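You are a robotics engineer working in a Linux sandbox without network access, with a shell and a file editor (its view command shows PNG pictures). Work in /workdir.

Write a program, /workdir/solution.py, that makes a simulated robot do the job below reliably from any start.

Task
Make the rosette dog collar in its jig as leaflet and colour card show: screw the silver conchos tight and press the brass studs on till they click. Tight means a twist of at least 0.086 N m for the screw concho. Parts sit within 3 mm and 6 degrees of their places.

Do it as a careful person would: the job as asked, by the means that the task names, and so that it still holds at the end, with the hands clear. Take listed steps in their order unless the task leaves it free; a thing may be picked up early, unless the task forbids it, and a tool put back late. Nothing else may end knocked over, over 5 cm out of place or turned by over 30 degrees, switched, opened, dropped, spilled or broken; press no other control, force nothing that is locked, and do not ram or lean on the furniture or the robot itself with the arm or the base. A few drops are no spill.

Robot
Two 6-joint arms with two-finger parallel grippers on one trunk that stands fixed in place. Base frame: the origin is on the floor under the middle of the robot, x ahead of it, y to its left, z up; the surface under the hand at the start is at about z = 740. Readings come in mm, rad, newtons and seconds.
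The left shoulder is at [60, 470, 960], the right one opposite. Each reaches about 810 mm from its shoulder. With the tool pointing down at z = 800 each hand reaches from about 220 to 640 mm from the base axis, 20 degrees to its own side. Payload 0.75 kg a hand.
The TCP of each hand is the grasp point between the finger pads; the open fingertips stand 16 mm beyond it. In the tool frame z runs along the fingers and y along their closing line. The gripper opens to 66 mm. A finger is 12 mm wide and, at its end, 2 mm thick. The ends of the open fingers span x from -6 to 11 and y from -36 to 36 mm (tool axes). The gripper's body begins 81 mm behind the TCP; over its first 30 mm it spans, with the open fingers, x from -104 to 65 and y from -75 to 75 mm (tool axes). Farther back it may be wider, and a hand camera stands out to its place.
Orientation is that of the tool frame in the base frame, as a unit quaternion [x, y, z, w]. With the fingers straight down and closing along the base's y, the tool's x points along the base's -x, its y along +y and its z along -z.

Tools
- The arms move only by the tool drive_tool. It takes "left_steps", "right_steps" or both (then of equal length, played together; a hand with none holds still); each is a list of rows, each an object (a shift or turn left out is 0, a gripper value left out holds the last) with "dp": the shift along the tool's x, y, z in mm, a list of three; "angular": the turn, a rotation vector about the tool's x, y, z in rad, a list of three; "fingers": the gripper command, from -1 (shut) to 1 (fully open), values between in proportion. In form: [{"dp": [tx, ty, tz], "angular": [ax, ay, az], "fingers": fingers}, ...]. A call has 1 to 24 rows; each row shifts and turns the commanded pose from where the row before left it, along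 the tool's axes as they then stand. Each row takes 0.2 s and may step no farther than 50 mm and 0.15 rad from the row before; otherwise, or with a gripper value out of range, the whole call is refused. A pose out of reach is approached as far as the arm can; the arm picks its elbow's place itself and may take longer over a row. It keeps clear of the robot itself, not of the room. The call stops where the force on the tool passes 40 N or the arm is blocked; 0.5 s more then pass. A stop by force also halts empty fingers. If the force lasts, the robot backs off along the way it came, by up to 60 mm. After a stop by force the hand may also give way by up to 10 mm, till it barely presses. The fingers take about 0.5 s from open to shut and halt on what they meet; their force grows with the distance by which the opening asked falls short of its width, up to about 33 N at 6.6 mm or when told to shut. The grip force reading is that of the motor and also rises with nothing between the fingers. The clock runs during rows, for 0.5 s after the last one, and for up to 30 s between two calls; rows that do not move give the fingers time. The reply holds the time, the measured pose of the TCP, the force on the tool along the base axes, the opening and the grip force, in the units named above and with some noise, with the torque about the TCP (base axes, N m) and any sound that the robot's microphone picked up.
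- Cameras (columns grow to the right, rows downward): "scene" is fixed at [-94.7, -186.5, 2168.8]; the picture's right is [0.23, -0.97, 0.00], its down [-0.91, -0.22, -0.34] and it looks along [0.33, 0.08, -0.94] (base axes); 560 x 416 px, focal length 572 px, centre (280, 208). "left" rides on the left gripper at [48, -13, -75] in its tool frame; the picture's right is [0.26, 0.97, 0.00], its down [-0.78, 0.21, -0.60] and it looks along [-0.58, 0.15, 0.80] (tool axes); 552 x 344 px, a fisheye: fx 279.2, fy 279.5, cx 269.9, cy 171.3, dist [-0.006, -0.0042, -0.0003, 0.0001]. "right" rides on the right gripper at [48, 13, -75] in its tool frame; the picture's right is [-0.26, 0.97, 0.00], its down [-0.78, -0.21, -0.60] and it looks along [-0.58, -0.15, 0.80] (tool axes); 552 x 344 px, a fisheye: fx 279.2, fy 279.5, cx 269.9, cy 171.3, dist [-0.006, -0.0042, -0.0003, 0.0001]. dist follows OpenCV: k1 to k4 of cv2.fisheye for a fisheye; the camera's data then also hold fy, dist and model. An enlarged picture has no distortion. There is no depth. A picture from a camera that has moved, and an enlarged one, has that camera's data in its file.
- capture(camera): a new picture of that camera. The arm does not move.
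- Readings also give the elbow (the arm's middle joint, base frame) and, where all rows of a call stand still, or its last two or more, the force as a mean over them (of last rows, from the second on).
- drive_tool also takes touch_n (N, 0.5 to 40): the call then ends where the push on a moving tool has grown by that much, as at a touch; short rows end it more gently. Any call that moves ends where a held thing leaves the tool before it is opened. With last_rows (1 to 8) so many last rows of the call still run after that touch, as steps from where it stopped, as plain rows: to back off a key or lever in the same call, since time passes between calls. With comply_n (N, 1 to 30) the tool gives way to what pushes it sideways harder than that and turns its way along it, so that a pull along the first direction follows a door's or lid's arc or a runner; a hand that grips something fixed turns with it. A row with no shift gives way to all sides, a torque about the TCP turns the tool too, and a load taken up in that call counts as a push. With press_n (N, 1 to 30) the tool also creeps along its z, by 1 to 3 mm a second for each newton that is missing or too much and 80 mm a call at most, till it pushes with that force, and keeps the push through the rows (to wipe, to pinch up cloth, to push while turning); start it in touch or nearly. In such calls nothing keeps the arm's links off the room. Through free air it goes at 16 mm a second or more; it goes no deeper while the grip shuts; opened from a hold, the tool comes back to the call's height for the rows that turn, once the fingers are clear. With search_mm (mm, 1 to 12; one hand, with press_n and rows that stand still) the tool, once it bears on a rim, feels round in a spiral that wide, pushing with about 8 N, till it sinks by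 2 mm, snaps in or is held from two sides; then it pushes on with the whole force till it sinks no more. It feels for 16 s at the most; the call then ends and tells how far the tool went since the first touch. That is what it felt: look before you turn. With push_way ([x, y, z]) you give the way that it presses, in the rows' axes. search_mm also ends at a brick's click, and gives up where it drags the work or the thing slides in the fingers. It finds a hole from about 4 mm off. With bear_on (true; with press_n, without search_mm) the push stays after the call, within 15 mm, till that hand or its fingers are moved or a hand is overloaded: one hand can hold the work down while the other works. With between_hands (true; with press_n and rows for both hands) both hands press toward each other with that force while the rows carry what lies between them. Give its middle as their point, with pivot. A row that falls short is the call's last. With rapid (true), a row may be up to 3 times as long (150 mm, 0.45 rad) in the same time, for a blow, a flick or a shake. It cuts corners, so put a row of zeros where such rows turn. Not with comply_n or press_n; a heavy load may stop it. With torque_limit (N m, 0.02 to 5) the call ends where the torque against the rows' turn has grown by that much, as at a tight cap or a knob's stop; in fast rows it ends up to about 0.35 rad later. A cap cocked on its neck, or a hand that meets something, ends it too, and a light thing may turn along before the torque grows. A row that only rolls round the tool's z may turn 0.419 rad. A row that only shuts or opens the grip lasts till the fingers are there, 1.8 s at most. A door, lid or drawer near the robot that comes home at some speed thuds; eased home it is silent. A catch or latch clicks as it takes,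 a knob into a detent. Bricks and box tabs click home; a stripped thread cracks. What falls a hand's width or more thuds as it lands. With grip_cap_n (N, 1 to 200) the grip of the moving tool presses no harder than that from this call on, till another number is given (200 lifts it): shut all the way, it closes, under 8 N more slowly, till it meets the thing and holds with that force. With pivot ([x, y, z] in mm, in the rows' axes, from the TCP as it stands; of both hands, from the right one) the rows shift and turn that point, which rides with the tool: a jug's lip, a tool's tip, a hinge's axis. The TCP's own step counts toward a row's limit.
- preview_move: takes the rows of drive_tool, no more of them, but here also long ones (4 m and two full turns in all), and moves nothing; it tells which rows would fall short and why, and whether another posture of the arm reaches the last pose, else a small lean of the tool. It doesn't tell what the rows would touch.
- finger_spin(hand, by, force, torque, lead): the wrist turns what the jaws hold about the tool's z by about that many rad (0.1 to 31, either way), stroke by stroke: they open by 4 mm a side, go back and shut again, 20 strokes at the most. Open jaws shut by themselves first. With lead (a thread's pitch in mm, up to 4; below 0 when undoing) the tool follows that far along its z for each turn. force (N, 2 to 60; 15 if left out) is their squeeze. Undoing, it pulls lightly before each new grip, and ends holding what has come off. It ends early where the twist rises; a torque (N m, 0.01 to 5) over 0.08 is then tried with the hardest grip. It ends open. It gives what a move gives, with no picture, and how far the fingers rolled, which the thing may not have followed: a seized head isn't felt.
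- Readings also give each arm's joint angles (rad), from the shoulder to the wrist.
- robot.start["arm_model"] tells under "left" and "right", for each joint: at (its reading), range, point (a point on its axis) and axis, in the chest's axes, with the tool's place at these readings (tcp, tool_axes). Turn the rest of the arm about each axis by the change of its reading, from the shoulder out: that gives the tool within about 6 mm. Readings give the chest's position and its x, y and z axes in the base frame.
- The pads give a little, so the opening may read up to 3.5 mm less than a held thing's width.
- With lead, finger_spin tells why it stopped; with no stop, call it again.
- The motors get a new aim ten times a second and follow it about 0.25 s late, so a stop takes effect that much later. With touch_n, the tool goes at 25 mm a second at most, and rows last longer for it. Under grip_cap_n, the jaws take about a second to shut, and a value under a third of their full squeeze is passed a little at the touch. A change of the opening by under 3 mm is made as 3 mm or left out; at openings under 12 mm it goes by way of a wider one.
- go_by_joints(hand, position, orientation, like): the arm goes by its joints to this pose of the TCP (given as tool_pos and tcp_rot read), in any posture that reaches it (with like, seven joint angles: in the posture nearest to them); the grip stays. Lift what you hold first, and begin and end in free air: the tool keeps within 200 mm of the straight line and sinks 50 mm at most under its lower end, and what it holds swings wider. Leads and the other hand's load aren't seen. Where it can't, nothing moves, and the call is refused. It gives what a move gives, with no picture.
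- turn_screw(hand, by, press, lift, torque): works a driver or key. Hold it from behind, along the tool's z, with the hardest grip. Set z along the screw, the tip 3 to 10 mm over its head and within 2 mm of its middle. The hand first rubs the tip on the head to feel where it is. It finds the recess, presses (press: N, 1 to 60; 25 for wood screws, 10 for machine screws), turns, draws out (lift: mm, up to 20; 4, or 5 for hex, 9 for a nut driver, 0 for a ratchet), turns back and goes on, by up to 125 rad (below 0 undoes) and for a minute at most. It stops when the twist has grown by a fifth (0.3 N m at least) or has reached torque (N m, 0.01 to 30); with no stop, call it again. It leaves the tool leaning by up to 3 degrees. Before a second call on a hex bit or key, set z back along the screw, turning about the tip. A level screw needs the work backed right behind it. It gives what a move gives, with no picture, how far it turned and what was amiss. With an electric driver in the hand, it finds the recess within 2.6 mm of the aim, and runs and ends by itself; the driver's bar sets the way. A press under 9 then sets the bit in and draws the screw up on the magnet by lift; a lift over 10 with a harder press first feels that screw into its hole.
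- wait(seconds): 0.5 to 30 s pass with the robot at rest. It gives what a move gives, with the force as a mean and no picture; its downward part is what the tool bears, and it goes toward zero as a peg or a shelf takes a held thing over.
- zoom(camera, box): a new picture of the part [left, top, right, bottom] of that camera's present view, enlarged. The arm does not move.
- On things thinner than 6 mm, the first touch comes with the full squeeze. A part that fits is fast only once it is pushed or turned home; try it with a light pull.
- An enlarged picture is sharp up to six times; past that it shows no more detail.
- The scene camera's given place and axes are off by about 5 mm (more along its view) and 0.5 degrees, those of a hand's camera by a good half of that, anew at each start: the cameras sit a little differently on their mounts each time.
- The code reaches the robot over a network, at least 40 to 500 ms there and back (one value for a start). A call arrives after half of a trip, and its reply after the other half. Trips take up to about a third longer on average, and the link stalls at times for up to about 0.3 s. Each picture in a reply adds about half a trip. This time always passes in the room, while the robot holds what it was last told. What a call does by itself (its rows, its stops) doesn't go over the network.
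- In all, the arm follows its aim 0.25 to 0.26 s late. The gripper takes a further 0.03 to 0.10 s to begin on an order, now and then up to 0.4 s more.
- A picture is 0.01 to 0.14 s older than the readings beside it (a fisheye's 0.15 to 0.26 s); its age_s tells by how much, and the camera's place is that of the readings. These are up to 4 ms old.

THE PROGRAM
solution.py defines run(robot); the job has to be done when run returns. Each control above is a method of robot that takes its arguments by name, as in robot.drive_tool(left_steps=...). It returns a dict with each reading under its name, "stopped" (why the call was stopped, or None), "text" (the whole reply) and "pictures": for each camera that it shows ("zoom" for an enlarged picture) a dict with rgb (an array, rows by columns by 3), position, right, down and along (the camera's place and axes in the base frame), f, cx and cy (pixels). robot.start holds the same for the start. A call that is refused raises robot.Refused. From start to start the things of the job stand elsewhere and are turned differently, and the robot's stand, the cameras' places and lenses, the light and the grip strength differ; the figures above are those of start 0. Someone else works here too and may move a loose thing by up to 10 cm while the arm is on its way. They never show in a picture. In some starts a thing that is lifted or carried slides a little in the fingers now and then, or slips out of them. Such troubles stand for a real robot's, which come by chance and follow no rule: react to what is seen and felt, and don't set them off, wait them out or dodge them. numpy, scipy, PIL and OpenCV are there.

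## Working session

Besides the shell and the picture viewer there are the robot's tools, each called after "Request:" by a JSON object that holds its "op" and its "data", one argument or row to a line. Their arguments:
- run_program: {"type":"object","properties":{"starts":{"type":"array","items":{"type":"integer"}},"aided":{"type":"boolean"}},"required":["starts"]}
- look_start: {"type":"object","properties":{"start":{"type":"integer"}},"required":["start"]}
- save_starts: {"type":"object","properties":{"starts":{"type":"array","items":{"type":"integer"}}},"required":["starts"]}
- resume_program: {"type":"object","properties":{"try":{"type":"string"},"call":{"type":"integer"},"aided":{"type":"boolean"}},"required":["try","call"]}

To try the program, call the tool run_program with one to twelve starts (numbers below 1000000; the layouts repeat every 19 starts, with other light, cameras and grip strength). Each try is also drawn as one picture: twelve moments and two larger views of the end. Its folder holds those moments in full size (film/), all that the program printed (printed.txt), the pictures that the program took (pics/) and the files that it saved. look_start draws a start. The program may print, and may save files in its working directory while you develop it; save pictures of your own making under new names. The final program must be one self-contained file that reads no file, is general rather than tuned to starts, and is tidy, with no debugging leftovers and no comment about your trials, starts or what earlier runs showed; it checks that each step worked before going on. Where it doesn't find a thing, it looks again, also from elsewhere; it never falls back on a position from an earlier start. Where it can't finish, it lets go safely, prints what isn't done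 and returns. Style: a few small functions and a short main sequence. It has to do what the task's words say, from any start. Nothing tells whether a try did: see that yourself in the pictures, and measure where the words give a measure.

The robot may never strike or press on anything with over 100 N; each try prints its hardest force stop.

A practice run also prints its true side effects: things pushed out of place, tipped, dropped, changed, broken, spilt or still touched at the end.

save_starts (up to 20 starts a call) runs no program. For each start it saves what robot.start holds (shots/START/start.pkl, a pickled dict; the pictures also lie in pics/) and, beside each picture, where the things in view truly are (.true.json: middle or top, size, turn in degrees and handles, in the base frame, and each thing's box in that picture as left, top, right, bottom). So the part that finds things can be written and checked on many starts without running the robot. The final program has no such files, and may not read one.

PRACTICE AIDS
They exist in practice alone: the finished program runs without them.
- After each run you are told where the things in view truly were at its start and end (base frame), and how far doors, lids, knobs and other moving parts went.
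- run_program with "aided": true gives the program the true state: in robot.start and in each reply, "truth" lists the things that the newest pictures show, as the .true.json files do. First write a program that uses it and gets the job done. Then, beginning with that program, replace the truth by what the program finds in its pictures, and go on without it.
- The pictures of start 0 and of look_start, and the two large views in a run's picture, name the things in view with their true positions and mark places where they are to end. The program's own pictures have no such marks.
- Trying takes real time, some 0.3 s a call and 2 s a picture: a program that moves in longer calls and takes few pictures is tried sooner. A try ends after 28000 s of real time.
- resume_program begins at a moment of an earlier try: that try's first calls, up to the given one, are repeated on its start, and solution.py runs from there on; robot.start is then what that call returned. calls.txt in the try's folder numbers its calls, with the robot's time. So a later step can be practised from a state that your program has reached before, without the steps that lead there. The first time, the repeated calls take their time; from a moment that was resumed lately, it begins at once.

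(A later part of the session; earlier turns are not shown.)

View /tmp/m.png

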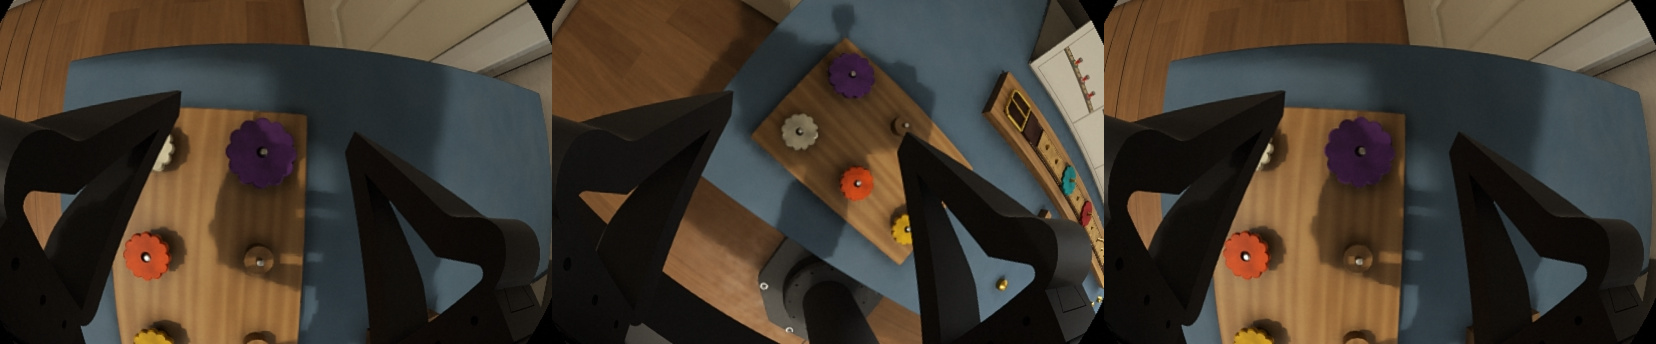

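```bash
cd /workdir; wc -l src/*.py dev/hook.py; cat src/a_geom.py src/c_arm.py
```

```text
  156 src/a_geom.py
  253 src/b_view.py
  145 src/c_arm.py
   97 src/d_plan.py
  113 src/e_survey.py
  160 src/f_bench.py
  132 src/g_strap.py
  187 src/h_carry.py
  123 src/i_fit.py
   28 src/z_main.py
  101 dev/hook.py
 1495 total
"""Make the rosette dog collar: face strap, large and small rosettes, conchos, studs."""
import contextlib
import itertools
from collections import namedtuple

import cv2
import numpy as np
from scipy import ndimage
from scipy.spatial.transform import Rotation

# ---------------------------------------------------------------- the kit (mm)
TABLE = 740.0
RAIL, COLLAR, PINS = TABLE + 14.5, TABLE + 16.0, TABLE + 18.0       # PINS: where the board holds its rosettes
JIG_HALF, JIG_ENDS = 29.8, (-265.0, 244.2)
POSTS = np.array([152, 125, 85, 42.5, 0, -42.5, -85, -125, -152])    # from the buckle on
LONG = (2, 4, 6)
POST_TOPS = COLLAR + np.array([17.4 if i in LONG else 8.4 for i in range(9)])
PETAL, FLUTE = np.pi / 6, np.pi / 8
UP = np.array([0.0, 0.0, 1.0])
TIP = np.array([-2.2, 0, 15.8])     # the lower corner of the fingertips, in tool axes


class Trouble(Exception):
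    """A step that did not work."""


class Stop(Trouble):
    """A move that ended early."""


def require(condition, complaint):
    if not condition:
        raise Trouble(complaint)


# ---------------------------------------------------------------- geometry
def rz(a):
    c, s = np.cos(a), np.sin(a)
    return np.array([[c, -s, 0], [s, c, 0], [0, 0, 1.0]])


def ry(a):
    c, s = np.cos(a), np.sin(a)
    return np.array([[c, 0, s], [0, 1.0, 0], [-s, 0, c]])


def turn(vector):
    return Rotation.from_rotvec(vector).as_matrix()


def rotvec(matrix):
    return Rotation.from_matrix(matrix).as_rotvec()


def norm(v):
    return np.linalg.norm(v, axis=-1)


def unit(v):
    return v / norm(v)[..., None]


def wrapped(angle, period=2 * np.pi):
    return (angle + period / 2) % period - period / 2


def eased(count):
    """Shares of a move that starts and ends gently."""
    return (1 - np.cos(np.linspace(0, np.pi, count + 1)[1:])) / 2


def leaning(heading, lean):
    """Tool axes with the fingers leaning toward a heading and the camera above them."""
    return rz(heading + np.pi) @ ry(np.pi + lean)


def heading_of(axes):
    return np.arctan2(axes[0, 1], -axes[1, 1])


def robust_fit(residuals, x, steps, prior, scale, rounds=5):
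    """Gauss-Newton with Cauchy weights; prior is (mean, spread) of x."""
    x = np.array(x, float)
    mean, spread = prior
    for _ in range(rounds):
        r = residuals(x)
        slope = np.array([(residuals(x + d) - r) / d.sum() for d in np.diag(steps)]).T
        weighted = slope.T / (scale ** 2 + r ** 2)
        x -= np.linalg.solve(weighted @ slope + np.diag(1.0 / np.square(spread)),
                             weighted @ r + (x - mean) / np.square(spread))
    return x


def finger_points(width, side, step=9):
    """Points on the outline of one finger, in tool axes."""
    z = np.r_[np.arange(16, -22, -step), -22, -38, -52, -64, -75]
    edges = np.c_[np.interp(-z, [-16, 38, 52, 75], [-2.2, -20, -28, -21]),
                  np.interp(-z, [-16, 38, 52, 75], [6.5, 22, 30, 21])]
    faces = np.c_[np.interp(-z, [0, 55], [0, 4]), np.interp(-z, [-16, 9, 39, 52], [2, 13, 24, 28])]
    return np.array([[x, side * (width / 2 + y), k] for k, xs, ys in zip(z, edges, faces)
                     for x in (*xs, xs.mean()) for y in ys])


class Chain:
    """Kinematics of one arm, with all joints counted the way of the right arm."""

    def __init__(self, start, side):
        model = start['arm_model'][side]
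        points = np.array(model['point'])
        way = np.sign(model['axis'][0][2])
        self.signs = np.array([way, 1, 1, way, 1, way])
        at = np.delete(model['at'], 2) * self.signs
        self.shoulder = points[1] + start['chest position']
        self.upper = (rz(at[0]) @ ry(at[1])).T @ (points[3] - points[1]) * [1, 0, 1]
        self.fore, self.tool = norm(points[5] - points[3]), norm(model['tcp'] - points[5])

    def frames(self, q):
        """Place and axes of the tool, and a point and direction for each joint."""
        base = rz(q[0])
        fore = base @ ry(q[1] + q[2])
        rolled = fore @ rz(q[3])
        axes = rolled @ ry(q[4]) @ rz(q[5])
        elbow = self.shoulder + base @ ry(q[1]) @ self.upper
        wrist = elbow + fore[:, 2] * self.fore
        points = np.array([self.shoulder, self.shoulder, elbow, wrist, wrist, wrist])
        ways = np.array([UP, base[:, 1], base[:, 1], fore[:, 2], rolled[:, 1], axes[:, 2]])
        return wrist + axes[:, 2] * self.tool, axes, points, ways

    def forward(self, q):
        return self.frames(q)[:2]

    def jacobian(self, q, point=(0, 0, 0)):
        place, axes, points, ways = self.frames(q)
        return np.vstack([np.cross(ways, place + axes @ point - points).T, ways.T])

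    def loads(self, q):
        """The arm's own weight on each joint, as a lever in metres."""
        place, _, points, ways = self.frames(q)
        links = np.array([points[2] - points[1], points[3] - points[2], place - points[3]])
        shares = np.array([[0, 0, 0], [1, .62, .25], [0, .62, .25], [0, 0, .25], [0, 0, .25], [0, 0, 0]])
        return (np.cross(shares @ links, -UP) * ways).sum(1) / 1000

    def inverse(self, place, axes):
        wrist = place - axes[:, 2] * self.tool - self.shoulder
        upper, skew = norm(self.upper), np.arctan2(self.upper[0], self.upper[2])
        cosine = (wrist @ wrist - upper ** 2 - self.fore ** 2) / (2 * upper * self.fore)
        bend = np.arccos(np.clip(cosine, -1, 1))
        base = np.arctan2(wrist[1], wrist[0])
        lift = (np.arctan2(np.hypot(*wrist[:2]), wrist[2]) - skew
                - np.arctan2(self.fore * np.sin(bend), upper + self.fore * np.cos(bend)))
        rest = (rz(base) @ ry(lift + bend + skew)).T @ axes
        return np.array([base, lift, bend + skew, np.arctan2(rest[1, 2], rest[0, 2]),
                         np.arccos(np.clip(rest[2, 2], -1, 1)), np.arctan2(rest[2, 1], -rest[2, 0])])


ERROR_SPREAD = np.r_[[0.03] * 3, [0.05] * 3, [0.005] * 3, [0.02] * 4]    # joints, camera, sag

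# ---------------------------------------------------------------- arms
class Arm:
    """One arm, steered in joint space so that sag and friction can be allowed for."""
    STIFFNESS = np.array([240, 240, 240, 65, 65, 65])       # N m for each rad that a motor's aim leads

    def __init__(self, robot, side):
        self.robot, self.side = robot, side
        self.chain = Chain(robot.start, side)
        self.errors, self.camera_shift = np.zeros(13), np.zeros(3)
        self.table_tint, self.clicks = np.zeros(2), 0
        self.note(robot.start)
        self.aim = self.q.copy()        # the joint angles that the motors are told
        self.bias, self.push = -self.band(self.q)[0], np.zeros(6)
        self.lens = View(robot.start['pictures'][side], self)

    def note(self, reply):
        """Take over the readings of a reply; the tool's pose refines the coarse joint angles."""
        self.reply = reply
        read = lambda name: np.array(reply[f'{self.side}_{name}'])
        q = np.delete(read('joint angles'), 2) * self.chain.signs
        place, axes = self.chain.forward(q)
        gap = np.r_[read('tool_pos') - place, rotvec(Rotation.from_quat(read('tcp_rot')).as_matrix() @ axes.T)]
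        weights = np.repeat([10, 1400], 3)
        self.q = q + np.linalg.lstsq(np.vstack([self.chain.jacobian(q) * weights[:, None], np.eye(6) * 1800]),
                                     np.r_[gap * weights, np.zeros(6)], rcond=None)[0]
        self.width = float(read('grip_width'))
        self.clicks += any(line.startswith('heard') and ('snap' in line or 'click' in line)
                           for line in reply['text'].splitlines())

    def offsets(self, q, errors):
        return errors[:6] + np.r_[0, errors[9:], 0] * self.chain.loads(q)

    def true_pose(self, q=None, errors=None):
        """Where the fingertips truly are, and the tool's axes."""
        q = self.q if q is None else q
        place, axes = self.chain.forward(q + self.offsets(q, self.errors if errors is None else errors))
        return place + axes @ TIP, axes

    def solve(self, tip, axes):
        q = self.chain.inverse(tip - axes @ TIP, axes)
        return q - self.offsets(q, self.errors)

    def band(self, q):
        """Middle and half width of the range in which a motor's aim may lead without moving it."""
        load = self.chain.loads(q)[1]
        return (np.array([0, 0.016 - 0.075 * load, 0, 0, 0, 0]),
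                np.array([0.0015, 0.009 + 0.022 * load, 0.005, 0.002, 0.003, 0.002]))

    def play(self, aims, opening=None, **options):
        """Send joint aims as rows, split where a row would be too long."""
        rows, ends, aims = [], [self.aim], list(aims)
        while aims:
            (p0, r0), (p1, r1) = self.chain.forward(ends[-1]), self.chain.forward(aims[0])
            shift, twist = r0.T @ (p1 - p0), rotvec(r0.T @ r1)
            if norm(shift) > 45 or norm(twist) > 0.14 or np.abs(aims[0] - ends[-1]).max() > 0.2:
                aims.insert(0, (ends[-1] + aims[0]) / 2)
            else:
                rows.append({'dp': shift.tolist(), 'angular': twist.tolist()})
                ends.append(aims.pop(0))
        if opening is not None:
            rows[0]['fingers'] = float(np.clip(opening / 33 - 1, -1, 1))
        for i in range(0, len(rows), 24):
            self.note(self.robot.drive_tool(**{self.side + '_steps': rows[i:i + 24]}, **options))
            self.aim = ends[i + 1:i + 25][-1]
            if self.reply['stopped'] or 'out of reach' in self.reply['text']:
                self.aim, self.bias, self.push = self.q.copy(), np.zeros(6), np.zeros(6)
                raise Stop(self.reply['stopped'] or 'a pose was out of reach')

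    def follow(self, path, opening=None, forces=None, **options):
        """Move along joint angles, each motor leading by the edge of its friction band.

        In touch with something, forces tells how hard to bear down at each step. In free air the bands are learnt."""
        aims, last, runs = [], self.q, np.zeros(6)
        lead = self.aim - self.q - self.band(self.q)[0] - self.push
        for q, force in zip(path, np.zeros(len(path)) if forces is None else forces):
            middle, half = self.band(q)
            step = (q - last) * (np.abs(q - last) > 0.001)
            lead = np.where(step, self.bias + np.sign(step) * half, lead)
            runs, last = runs * (runs * step >= 0) + step, last + step
            self.push = -force * self.chain.jacobian(q, TIP)[2] / 1000 / self.STIFFNESS
            aims.append(q + middle + lead + self.push)
        self.play(aims + aims[-1:], opening, **options)
        if forces is None and np.abs(runs[1:3]).min() > 0.007:
            miss = (path[-1] - self.q) * (runs != 0)
            self.bias = self.bias + miss * np.interp(norm(self.true_pose(path[-1])[0] - self.true_pose()[0]), [1, 4], [0.5, 0.9])

    def glide(self, place, axes=None, speed=30, opening=None):
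        """Move the tool in a straight line, easing in and out."""
        p0, r0 = self.true_pose()
        twist = np.zeros(3) if axes is None else rotvec(r0.T @ axes)
        count = int(1.4 * max(norm(place - p0) / speed, norm(twist) / 0.12)) + 2
        self.follow([self.solve(p0 + s * (place - p0), r0 @ turn(s * twist)) for s in eased(count)], opening)

    def settle(self, place, axes, within=0.7):
        """Run up to a pose from above and inside until it is met.

        Coming always the same way, every joint stops at the same edge of its friction band."""
        q = self.solve(place, axes)
        inward = unit((self.chain.shoulder - place) * [1, 1, 0])
        run = q - self.solve(place + 5 * UP + 2.5 * inward, axes)
        run = np.copysign(np.maximum(abs(run), [0.0025, 0.009, 0.012, 0.005, 0.005, 0.005]), run)
        for tries in range(8):
            self.follow([q - run, q - run, q - run / 2, q])
            if norm((self.true_pose()[0] - place) * [1, 1, 0.5]) < within + 0.25 * tries:
                return
        raise Trouble('the hand does not come to rest in its place')

    def descend(self, z, force=0):
        """Go straight down to a height, or as far as the soft joints push the hand; gives how far it fell short."""
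        tip, axes = self.true_pose()
        shares = np.linspace(0, 1, int(abs(tip[2] - z) / 3) + 3)[1:]
        self.follow([self.solve(tip + s * (z - tip[2]) * UP, axes) for s in shares], None, force * shares)
        return self.true_pose()[0][2] - z

    def rub(self, middle, radius, force):
        """Bear down and lead the fingertips round a small circle, with the joints that stick least."""
        angles = np.arange(14) * np.pi / 6
        rim = np.r_[np.c_[np.cos(angles), np.sin(angles)] * radius, [[0, 0]]] + (middle - self.true_pose()[0])[:2]
        slope = self.chain.jacobian(self.q, TIP)[:2] * [0.2, 0, 0, 1, 1, 0]
        steps = rim @ np.linalg.pinv(slope).T * [0.2, 0, 0, 1, 1, 0]
        self.follow(self.q + steps, None, [force] * len(steps))

    def bear(self, force):
        """Bear down with a force where the hand stands; 0 takes the load off."""
        self.follow([self.q] * 2, None, [force] * 2)

    def grip(self, opening):
        self.play([self.aim] * 2, opening)
        return self.width

    def look(self):
        return View(self.robot.capture(camera=self.side)['pictures'][self.side], self)

    def zoom(self, point, radius):
        """An enlarged picture of the surroundings of a point."""
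        lens = self.lens
        lens.q = self.q
        lens.locate()
        height, width = lens.rgb.shape[:2]
        half = np.clip(lens.picture['f'] * radius / norm(point - lens.eye), 46, height / 2)
        u, v = np.clip(lens.project(point), half, [width - half, height - half])
        box = [int(round(b)) for b in (u - half, v - half, u + half, v + half)]
        return View(self.robot.zoom(camera=self.side, box=box)['pictures']['zoom'], self)
```

```bash
cd /workdir; cat src/b_view.py src/d_plan.py
```

```text
# ---------------------------------------------------------------- pictures
class View:
    """One picture, with its camera placed where the arm's calibration says it is."""

    def __init__(self, picture, arm):
        self.picture, self.arm, self.q, self.width = picture, arm, arm.q.copy(), arm.width
        self.rgb = picture['rgb']
        self.fisheye = picture.get('model') == 'fisheye'
        place, axes = arm.chain.forward(self.q)
        self.mount = axes.T @ (picture['position'] - place)
        self.gaze = axes.T @ np.column_stack([picture[k] for k in ('right', 'down', 'along')])
        self.locate()

    def locate(self, errors=None):
        errors = self.arm.errors if errors is None else errors
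        self.tip, self.tool = self.arm.true_pose(self.q, errors)
        skew = self.tool @ turn(errors[6:9])
        self.eye = self.tip + skew @ (self.mount + self.arm.camera_shift - TIP)
        self.axes = skew @ self.gaze
        return self

    def project(self, points):
        c = self.picture
        x, y, z = np.moveaxis((points - self.eye) @ self.axes, -1, 0)
        if self.fisheye:
            off = np.hypot(x, y) + 1e-9
            angle = np.arctan2(off, z)
            gain = angle * np.polyval([*c['dist'][::-1], 1], angle ** 2) / off
        else:
            gain = 1 / np.maximum(z, 1e-3)
        return np.stack([c['cx'] + c['f'] * gain * x, c['cy'] + c.get('fy', c['f']) * gain * y], -1)

    def hidden(self):
        """Mask of the pixels behind the fingers or outside the lens' circle."""
        mask = (self.rgb.max(2) < 6).astype(np.uint8)
        for side in (-1, 1):
            outline = self.project(self.tip + (finger_points(self.width, side) - TIP) @ self.tool.T)
            for i in range(0, len(outline) - 6, 6):
                cv2.fillConvexPoly(mask, cv2.convexHull(outline[i:i + 12].clip(-5e3, 5e3).astype(np.int32)), 1)
        return mask

    def sees(self, points, slant=1.2):
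        """Which points lie in the open, and not too far to the side for their depth."""
        free = 1 - cv2.dilate(self.hidden(), np.ones((7, 7)))
        rays = points - self.eye
        return (self.sample(free, points) > 0) & (norm(rays[..., :2]) < -slant * rays[..., 2])

    def logs(self, blur=0.7):
        """Logarithms of red, green and blue: their differences do not depend on shade."""
        return np.log(cv2.GaussianBlur(self.rgb.astype(np.float32), (0, 0), blur) + 4)

    def sample(self, image, points, outside=0):
        """The values of a picture-sized array at points of the room."""
        uv = self.project(points).astype(np.float32)
        values = cv2.remap(image, uv[..., 0], uv[..., 1], cv2.INTER_LINEAR, borderValue=(outside,) * 3)
        return values.reshape(points.shape[:-1] + image.shape[2:])


def edge_field(logs, blur, power):
    """Strength and doubled direction of the colour edges at each pixel."""
    colours = cv2.GaussianBlur(logs, (0, 0), blur) @ np.float32([[.2, 1, 0], [.2, -1, -1], [.2, 0, 1]])
    du, dv = (cv2.Sobel(colours, -1, *order, scale=2.5 * blur / 8) for order in ((1, 0), (0, 1)))
    uu, vv, uv = (product @ np.ones(3, np.float32) for product in (du * du, dv * dv, du * dv))
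    return np.dstack([uu - vv, 2 * uv]) / ((uu + vv + 0.1 ** 2) ** power)[..., None]


def match(view, outline, along, start, spans, seen=None, nodes=11):
    """Search, coarse to fine, for the numbers that lay an outline on a picture's edges.

    outline turns the numbers into points of the room, and along is the outline's direction there.
    Gives the numbers and the share of the outline that the picture bears out."""
    x, spans = np.array(start, float), np.array(spans, float)
    lattice = np.stack(np.meshgrid(*[np.linspace(-1, 1, nodes)] * len(x)), -1).reshape(-1, len(x))
    seen = 1 - cv2.dilate(view.hidden(), np.ones((9, 9))) if seen is None else seen
    finest = 0.8 if view.fisheye else 1.6

    def support(pixels, power):
        u, v = np.moveaxis(pixels, -1, 0).astype(np.float32)
        field = cv2.remap(edge_field(view.logs(0.5), blur, power) * seen[..., None], u, v, cv2.INTER_LINEAR)
        return (field * facing).sum(2).mean(1)

    while True:
        pixels = view.project(outline(x))
        du, dv = unit(view.project(outline(x) + 0.1 * along) - pixels).T
        facing = np.c_[dv * dv - du * du, -2 * du * dv]
        flows = np.array([view.project(outline(x + d)) - pixels for d in np.diag(spans)])
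        step = np.median(norm(flows), 1).max() * 2 / (nodes - 1)
        blur = max(0.5 * step, finest)
        x += spans * lattice[support(pixels + np.tensordot(lattice, flows, 1), 0.75).argmax()]
        spans *= 3.6 / (nodes - 1)
        if step < 0.2 * finest:
            return x, support(view.project(outline(x))[None], 1)[0]


def circle(radius, count):
    """Points of a level circle about the origin, and its direction at them."""
    angles = np.linspace(0, 2 * np.pi, count, endpoint=False)
    spokes = np.c_[np.cos(angles), np.sin(angles), 0 * angles]
    return radius * spokes, np.cross(UP, spokes)


def rings(*sizes):
    """The outline of a turned part from its level rings, each (radius, height)."""
    points, along = circle(1, 72)
    return np.vstack([radius * points + height * UP for radius, height in sizes]), np.tile(along, (len(sizes), 1))


def petals(radius):
    """The outline of a rosette with a petal along x, and its hole."""
    points, along = (part[np.r_[-5:6]] for part in circle(0.26 * radius, 36))
    arcs = [((points + [0.74 * radius, 0, 3.3]) @ rz(i * PETAL).T, along @ rz(i * PETAL).T) for i in range(12)]
    return tuple(map(np.vstack, zip(*arcs, rings((2.95, 4)))))


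def flutes():
    """The outline of a concho's knurled rim."""
    corners = circle(1, 32)[0] * np.tile([9.5, 8.8], 16)[:, None] + 8 * UP
    along = np.roll(corners, -1, 0) - corners
    return np.vstack([corners + share * along for share in (0.15, 0.4, 0.6, 0.85)]), np.tile(unit(along), (4, 1))


def find_round(view, outline, guess, reach, depth, yaw=0.0):
    """How clearly a round thing shows near a guess, and its place."""
    points, along = (part @ rz(yaw).T for part in outline)
    ways = np.array([[1, 0, 0], [0, 1, 0], unit(view.eye - guess)])
    x, clarity = match(view, lambda x: guess + x @ ways + points, along, (0, 0, 0), (reach, reach, depth))
    return clarity, guess + x @ ways


def camera_shift(view):
    """How far the camera sits from its nominal place, by the outline of the fingertips."""
    corners = np.array([[-2.2, 0, 15.8], [6.4, 0, 15.7], [6.6, 1.8, 17.5], [-8.8, 1.5, -6],
                        [8.3, 0.5, -6], [11.8, 11.8, -6]]) + [0, view.width / 2, 0]
    points, along = [], []
    for tip in (corners, corners * [1, -1, 1]):
        tip = view.tip + (tip - TIP) @ view.tool.T
        hull = cv2.convexHull(view.project(tip).astype(np.float32), returnPoints=False)[:, 0]
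        for i, j in zip(hull, np.roll(hull, -1)):
            if min(i, j) < 3:
                edge = np.linspace(tip[i], tip[j], int(norm(tip[i] - tip[j])) + 2)[1:-1]
                points += list(edge)
                along += [unit(tip[j] - tip[i])] * len(edge)
    shift, _ = match(view, lambda x: points - view.tool @ x, np.array(along), (0, 0, 0), (8, 8, 7),
                     np.ones(view.rgb.shape[:2], np.float32), 21)
    return view.arm.camera_shift + shift


def grid(middle, half, step, z):
    """Points of a level rectangle; rows run along x and columns along y."""
    xs, ys = (m + np.arange(-h, h + step / 2, step) for m, h in zip(middle, half))
    return np.stack(np.meshgrid(xs, ys, [z], indexing='ij'), -1)[:, :, 0]


WARM, DARK, YELLOW = (1, 0, -1), (0, -1, 0), (0, 2, -2)     # mixes of log red, green and blue


def jig_outline(jig, eye):
    """Edge points of jig and collar: place, outward direction and what fades outward."""
    edges = []
    for side in (-1, 1):
        facing = side * (eye[0] - jig[0]) > JIG_HALF
        for y in np.arange(JIG_ENDS[0] + 8, JIG_ENDS[1] - 4, 7):
            edges.append((side * JIG_HALF, y, TABLE if facing else RAIL, side, 0, *WARM))
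        inner = (16.5, RAIL) if side * (eye[0] - jig[0]) > -150 else (14.7, COLLAR)
        for y in np.arange(-220, 180, 7):
            edges.append((side * inner[0], y, inner[1], side, 0, *DARK))
        end = JIG_ENDS[side > 0]
        for x in np.arange(-26, 27, 3):
            edges.append((x, end, TABLE if side * (eye[1] - jig[1] - end) > 0 else RAIL, 0, side, *WARM))
    edges = np.array(edges)
    return edges[:, :3] + [*jig, 0], np.c_[edges[:, 3:5], np.zeros(len(edges))], edges[:, 5:]


def trace_edges(view, points, outward, mixes, reach):
    """Look across each expected edge; gives which were found, their pixels and normals."""
    pixels = view.project(points)
    along = view.project(points + np.cross(outward, UP)) - pixels
    normals = unit(along[:, ::-1] * [-1, 1])
    normals *= np.sign(((view.project(points + outward) - pixels) * normals).sum(1))[:, None]
    offsets = np.arange(-reach - 2, reach + 2.1, 0.5)
    u, v = (pixels[:, None] + offsets[:, None] * normals[:, None]).astype(np.float32).transpose(2, 0, 1)
    profile = (cv2.remap(view.logs(), u, v, cv2.INTER_LINEAR) * mixes[:, None]).sum(2)
    covered = cv2.remap(cv2.dilate(view.hidden(), np.ones((21, 21))), u, v, cv2.INTER_NEAREST, borderValue=1)
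    fall = -ndimage.gaussian_filter1d(profile, 1.2, axis=1, order=1) * 2
    best = np.argmax((fall * (1 - 0.3 * (offsets / reach) ** 2))[:, 4:-4], 1) + 4
    rows = np.arange(len(points))
    before, peak, after = (fall[rows, best + k] for k in (-1, 0, 1))
    found = (peak > 0.06) & (peak >= np.maximum(before, after)) & (covered[rows, best] == 0)
    shift = offsets[best] + 0.25 * (before - after) / np.minimum(before - 2 * peak + after, -1e-9)
    return found, pixels + shift[:, None] * normals, normals


def spot_jig(view, guess, spread):
    """Where the jig seems to lie in a view, as (middle, yaw): a dark band between two warm rails."""
    logs, seen = view.logs(1.0), 1 - view.hidden().astype(np.float32)
    best = (12,)
    for yaw in np.radians(np.arange(-10, 10.1, 1.25)):
        points = grid((0, 0), (spread + 46, spread + 270), 2, 0) @ rz(yaw).T + [*guess, RAIL]
        flat = ndimage.uniform_filter1d(view.sample(logs, points), 4, axis=0)
        green, warm = flat[..., 1], flat @ np.float32(WARM)
        contrasts = [np.minimum(np.roll(green, 11 * s, 0) - green,
                                np.roll(warm, 11 * s, 0) - np.roll(warm, 21 * s, 0)) for s in (-1, 1)]
        whole = ndimage.minimum_filter1d(view.sample(seen, points), 43, axis=0, mode='constant') > 0.9
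        votes = (np.clip(np.minimum(*contrasts) / 0.3, 0, 1) - 0.35) * whole
        totals = ndimage.uniform_filter1d(votes, 245, axis=1, mode='constant')[:, 130:-140] * 245
        totals -= 2 * np.abs(np.linspace(-1, 1, totals.shape[1]))
        i, j = np.unravel_index(totals.argmax(), totals.shape)
        if totals[i, j] > best[0]:
            best = (totals[i, j], points[i, j + 135, :2], yaw)
    return best[1:]


def fit_errors(arms, jig, sightings, scale):
    """Joint offsets, sag and camera mounts of both arms and the jig's place, from its edges."""
    def residuals(x):
        parts = []
        for view, points, pixels, normals in sightings:
            view.locate(x[2:].reshape(2, -1)[arms.index(view.arm)])
            parts.append(((view.project(points + [*x[:2], 0]) - pixels) * normals).sum(1))
        return np.concatenate(parts)

    spread = np.r_[50, 50, ERROR_SPREAD, ERROR_SPREAD]
    x = robust_fit(residuals, np.r_[jig, arms[0].errors, arms[1].errors], spread / 200,
                   (np.r_[jig, np.zeros(26)], spread / 4), scale, 3)
    arms[0].errors, arms[1].errors = x[2:].reshape(2, -1)
    return x[:2]


def sight_jig(view, jig, reaches, seems):
    """The jig's edges in a view: their places on the jig, their pixels and their normals."""
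    points, outward, mixes = jig_outline(jig, view.eye)
    points -= [*jig, 0]
    middle, yaw = seems
    parts = []
    for part, reach in zip((outward[:, 1] == 0, outward[:, 1] != 0), reaches):
        found, pixels, normals = trace_edges(view, points[part] @ rz(yaw).T + [*middle, 0], outward[part], mixes[part], reach)
        parts.append((points[part][found], pixels[found], normals[found]))
    return (view, *map(np.concatenate, zip(*parts)))


def calibrate(arms, views, jig):
    """Fit both arms' errors and the jig's place to the survey's views, ever more narrowly."""
    for arm in arms:
        arm.camera_shift = np.median([camera_shift(view) for view in views if view.arm is arm], 0)
    for spread, reaches, scale in ((50, (8, 50), 12), (24, (6, 50), 6), (0, (6, 30), 3),
                                   (0, (4, 10), 1.2), (0, (3, 3), 0.6)):
        seems = [spot_jig(view.locate(), jig, spread) if spread else (jig, 0) for view in views]
        sightings = [sight_jig(view.locate(), jig, reaches, seen) for view, seen in zip(views, seems) if seen]
        jig = fit_errors(arms, jig, sightings, scale)
    for arm in arms:
        arm.table_tint = table_tint([view.locate() for view in views if view.arm is arm], jig)
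    return jig

# ---------------------------------------------------------------- postures and paths
def box_points(xs, ys, zs, step=14):
    spans = [np.linspace(a, b, int((b - a) / step) + 2) for a, b in (xs, ys, zs)]
    return np.stack(np.meshgrid(*spans), -1).reshape(-1, 3)


HAND_BODY = np.vstack([box_points((-22, 22), (-76, 76), (-102, -74)),       # finger rail
                       box_points((36, 66), (-26, 26), (-95, -64)),         # camera
                       box_points((-112, 66), (-24, 24), (-150, -106)),     # brackets
                       box_points((-36, 36), (-36, 36), (-240, -150), 36)])     # wrist
LEANS = np.radians([35, 42])     # leaning, the hands reach farther and their cameras look straight down
HOVER = TABLE + 47      # a part this high is well over the posts
CLEAR = TABLE + 57      # fingertips this high pass over everything but the cards
HEADINGS = np.radians(np.arange(-180, 180, 3))
CELLS = grid((470, 0), (430, 760), 2.0, TABLE)
Way = namedtuple('Way', 'cost heading lean axes q')


def cell_values(chart, points):
    """What a chart of the table holds at some points."""
    index = np.rint((points[..., :2] - CELLS[0, 0, :2]) / 2).astype(int)
    return chart[tuple(np.moveaxis(np.clip(index, 0, np.array(chart.shape) - 1), -1, 0))]


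def headroom(heights, points):
    """How far the lowest of some points is above what stands under it."""
    return (points[..., 2] - cell_values(heights, points)).min()


def joint_room(q):
    """How far a posture is from the joints' ends, the stretched elbow and the straight wrist."""
    return min(2 * (1.185 - q[1]), q[2] - 0.62, 2.8 - q[2], 2.97 - abs(q[3]), q[4] - 0.2, 2.07 - q[4], 3.0 - abs(q[5]))


def postures(arm, tip, heights, opening, leans=LEANS, headings=HEADINGS):
    """The ways to have the fingertips at a place, best first."""
    fingers = np.vstack([finger_points(opening, side, 3) for side in (-1, 1)]) - TIP
    ways = []
    for lean, heading in itertools.product(leans, headings):
        axes = leaning(heading, lean)
        q = arm.solve(tip, axes)
        room = joint_room(q)
        if room < 0 or joint_room(arm.solve(np.r_[tip[:2], max(tip[2], CLEAR)], axes)) < -0.03:
            continue
        near = headroom(heights, tip + fingers @ axes.T + [0, 0, 2])
        body = headroom(heights, tip + (HAND_BODY - TIP) @ axes.T) - 6
        if body > 0:
            strain = 0.05 / (room + 0.05) + 0.6 * max(0, 1.25 - q[2]) + 0.3 * max(0, 0.6 - q[4])
            ways.append(Way(strain + 2 / (body + 2) + 0.2 * max(0, -near) + 0.3 * lean, heading, lean, axes, q))
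    return sorted(ways, key=lambda way: way.cost)


def rise(arm):
    """Lift the hand straight up, clear of everything low."""
    tip = arm.true_pose()[0]
    if tip[2] < CLEAR - 4:
        arm.glide(np.r_[tip[:2], CLEAR])


def travel(arm, q, heights, opening=None):
    """Go to a high posture by the joints, arching over whatever is in the hand's way."""
    rise(arm)
    heights = np.maximum(heights, CLEAR - 18)
    hand = np.vstack([HAND_BODY] + [finger_points(opening or arm.width, side) for side in (-1, 1)]) - TIP
    count = int(np.abs((q - arm.q) * [3, 3, 2, 1, 1, 1]).max() / 0.09) + 3
    shares = np.linspace(0, 1, count + 1)[1:, None]
    line = arm.q + (1 - np.cos(np.pi * shares)) / 2 * (q - arm.q)
    best = (-np.inf, line)
    for arch in np.arange(0, 0.8, 0.02):
        path = line + arch * np.sin(np.pi * shares).clip(0) ** 0.7 * [0, -1, 0.5, 0, 0, 0]
        path[:, 2] = np.minimum(path[:, 2], np.maximum(line[:, 2], 2.6))
        rooms = np.array([headroom(heights, p + hand @ r.T) for p, r in map(arm.true_pose, path)])
        best = max(best, (rooms.min(), path), key=lambda way: way[0])
        if rooms.min() > min(14, rooms[0] - 2, rooms[-1] - 2):
            break
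    arm.follow(list(best[1]), opening)


def approach(arm, tip, axes, heights, opening=None):
    """Travel to above a pose and come straight down to it."""
    travel(arm, arm.solve(np.r_[tip[:2], max(tip[2], CLEAR)], axes), heights, opening)
    if tip[2] < CLEAR:
        arm.glide(tip, axes)


def thread(arm, tip, axes, depth=4.5, seated=None):
    """Set a held thing's hole on a post, whose top it meets at this pose; where it stays on top, rub round for it."""
    seated = seated or (lambda: arm.true_pose()[0][2] < tip[2] - 2.2)
    arm.settle(tip + 2.5 * UP, axes)
    for radius in (0, 1.2, 2.2):
        if radius:
            arm.rub(tip, radius, 3)
        arm.descend(tip[2] - depth, 1)
        if seated():
            return
    raise Trouble('the part does not find its post')
```

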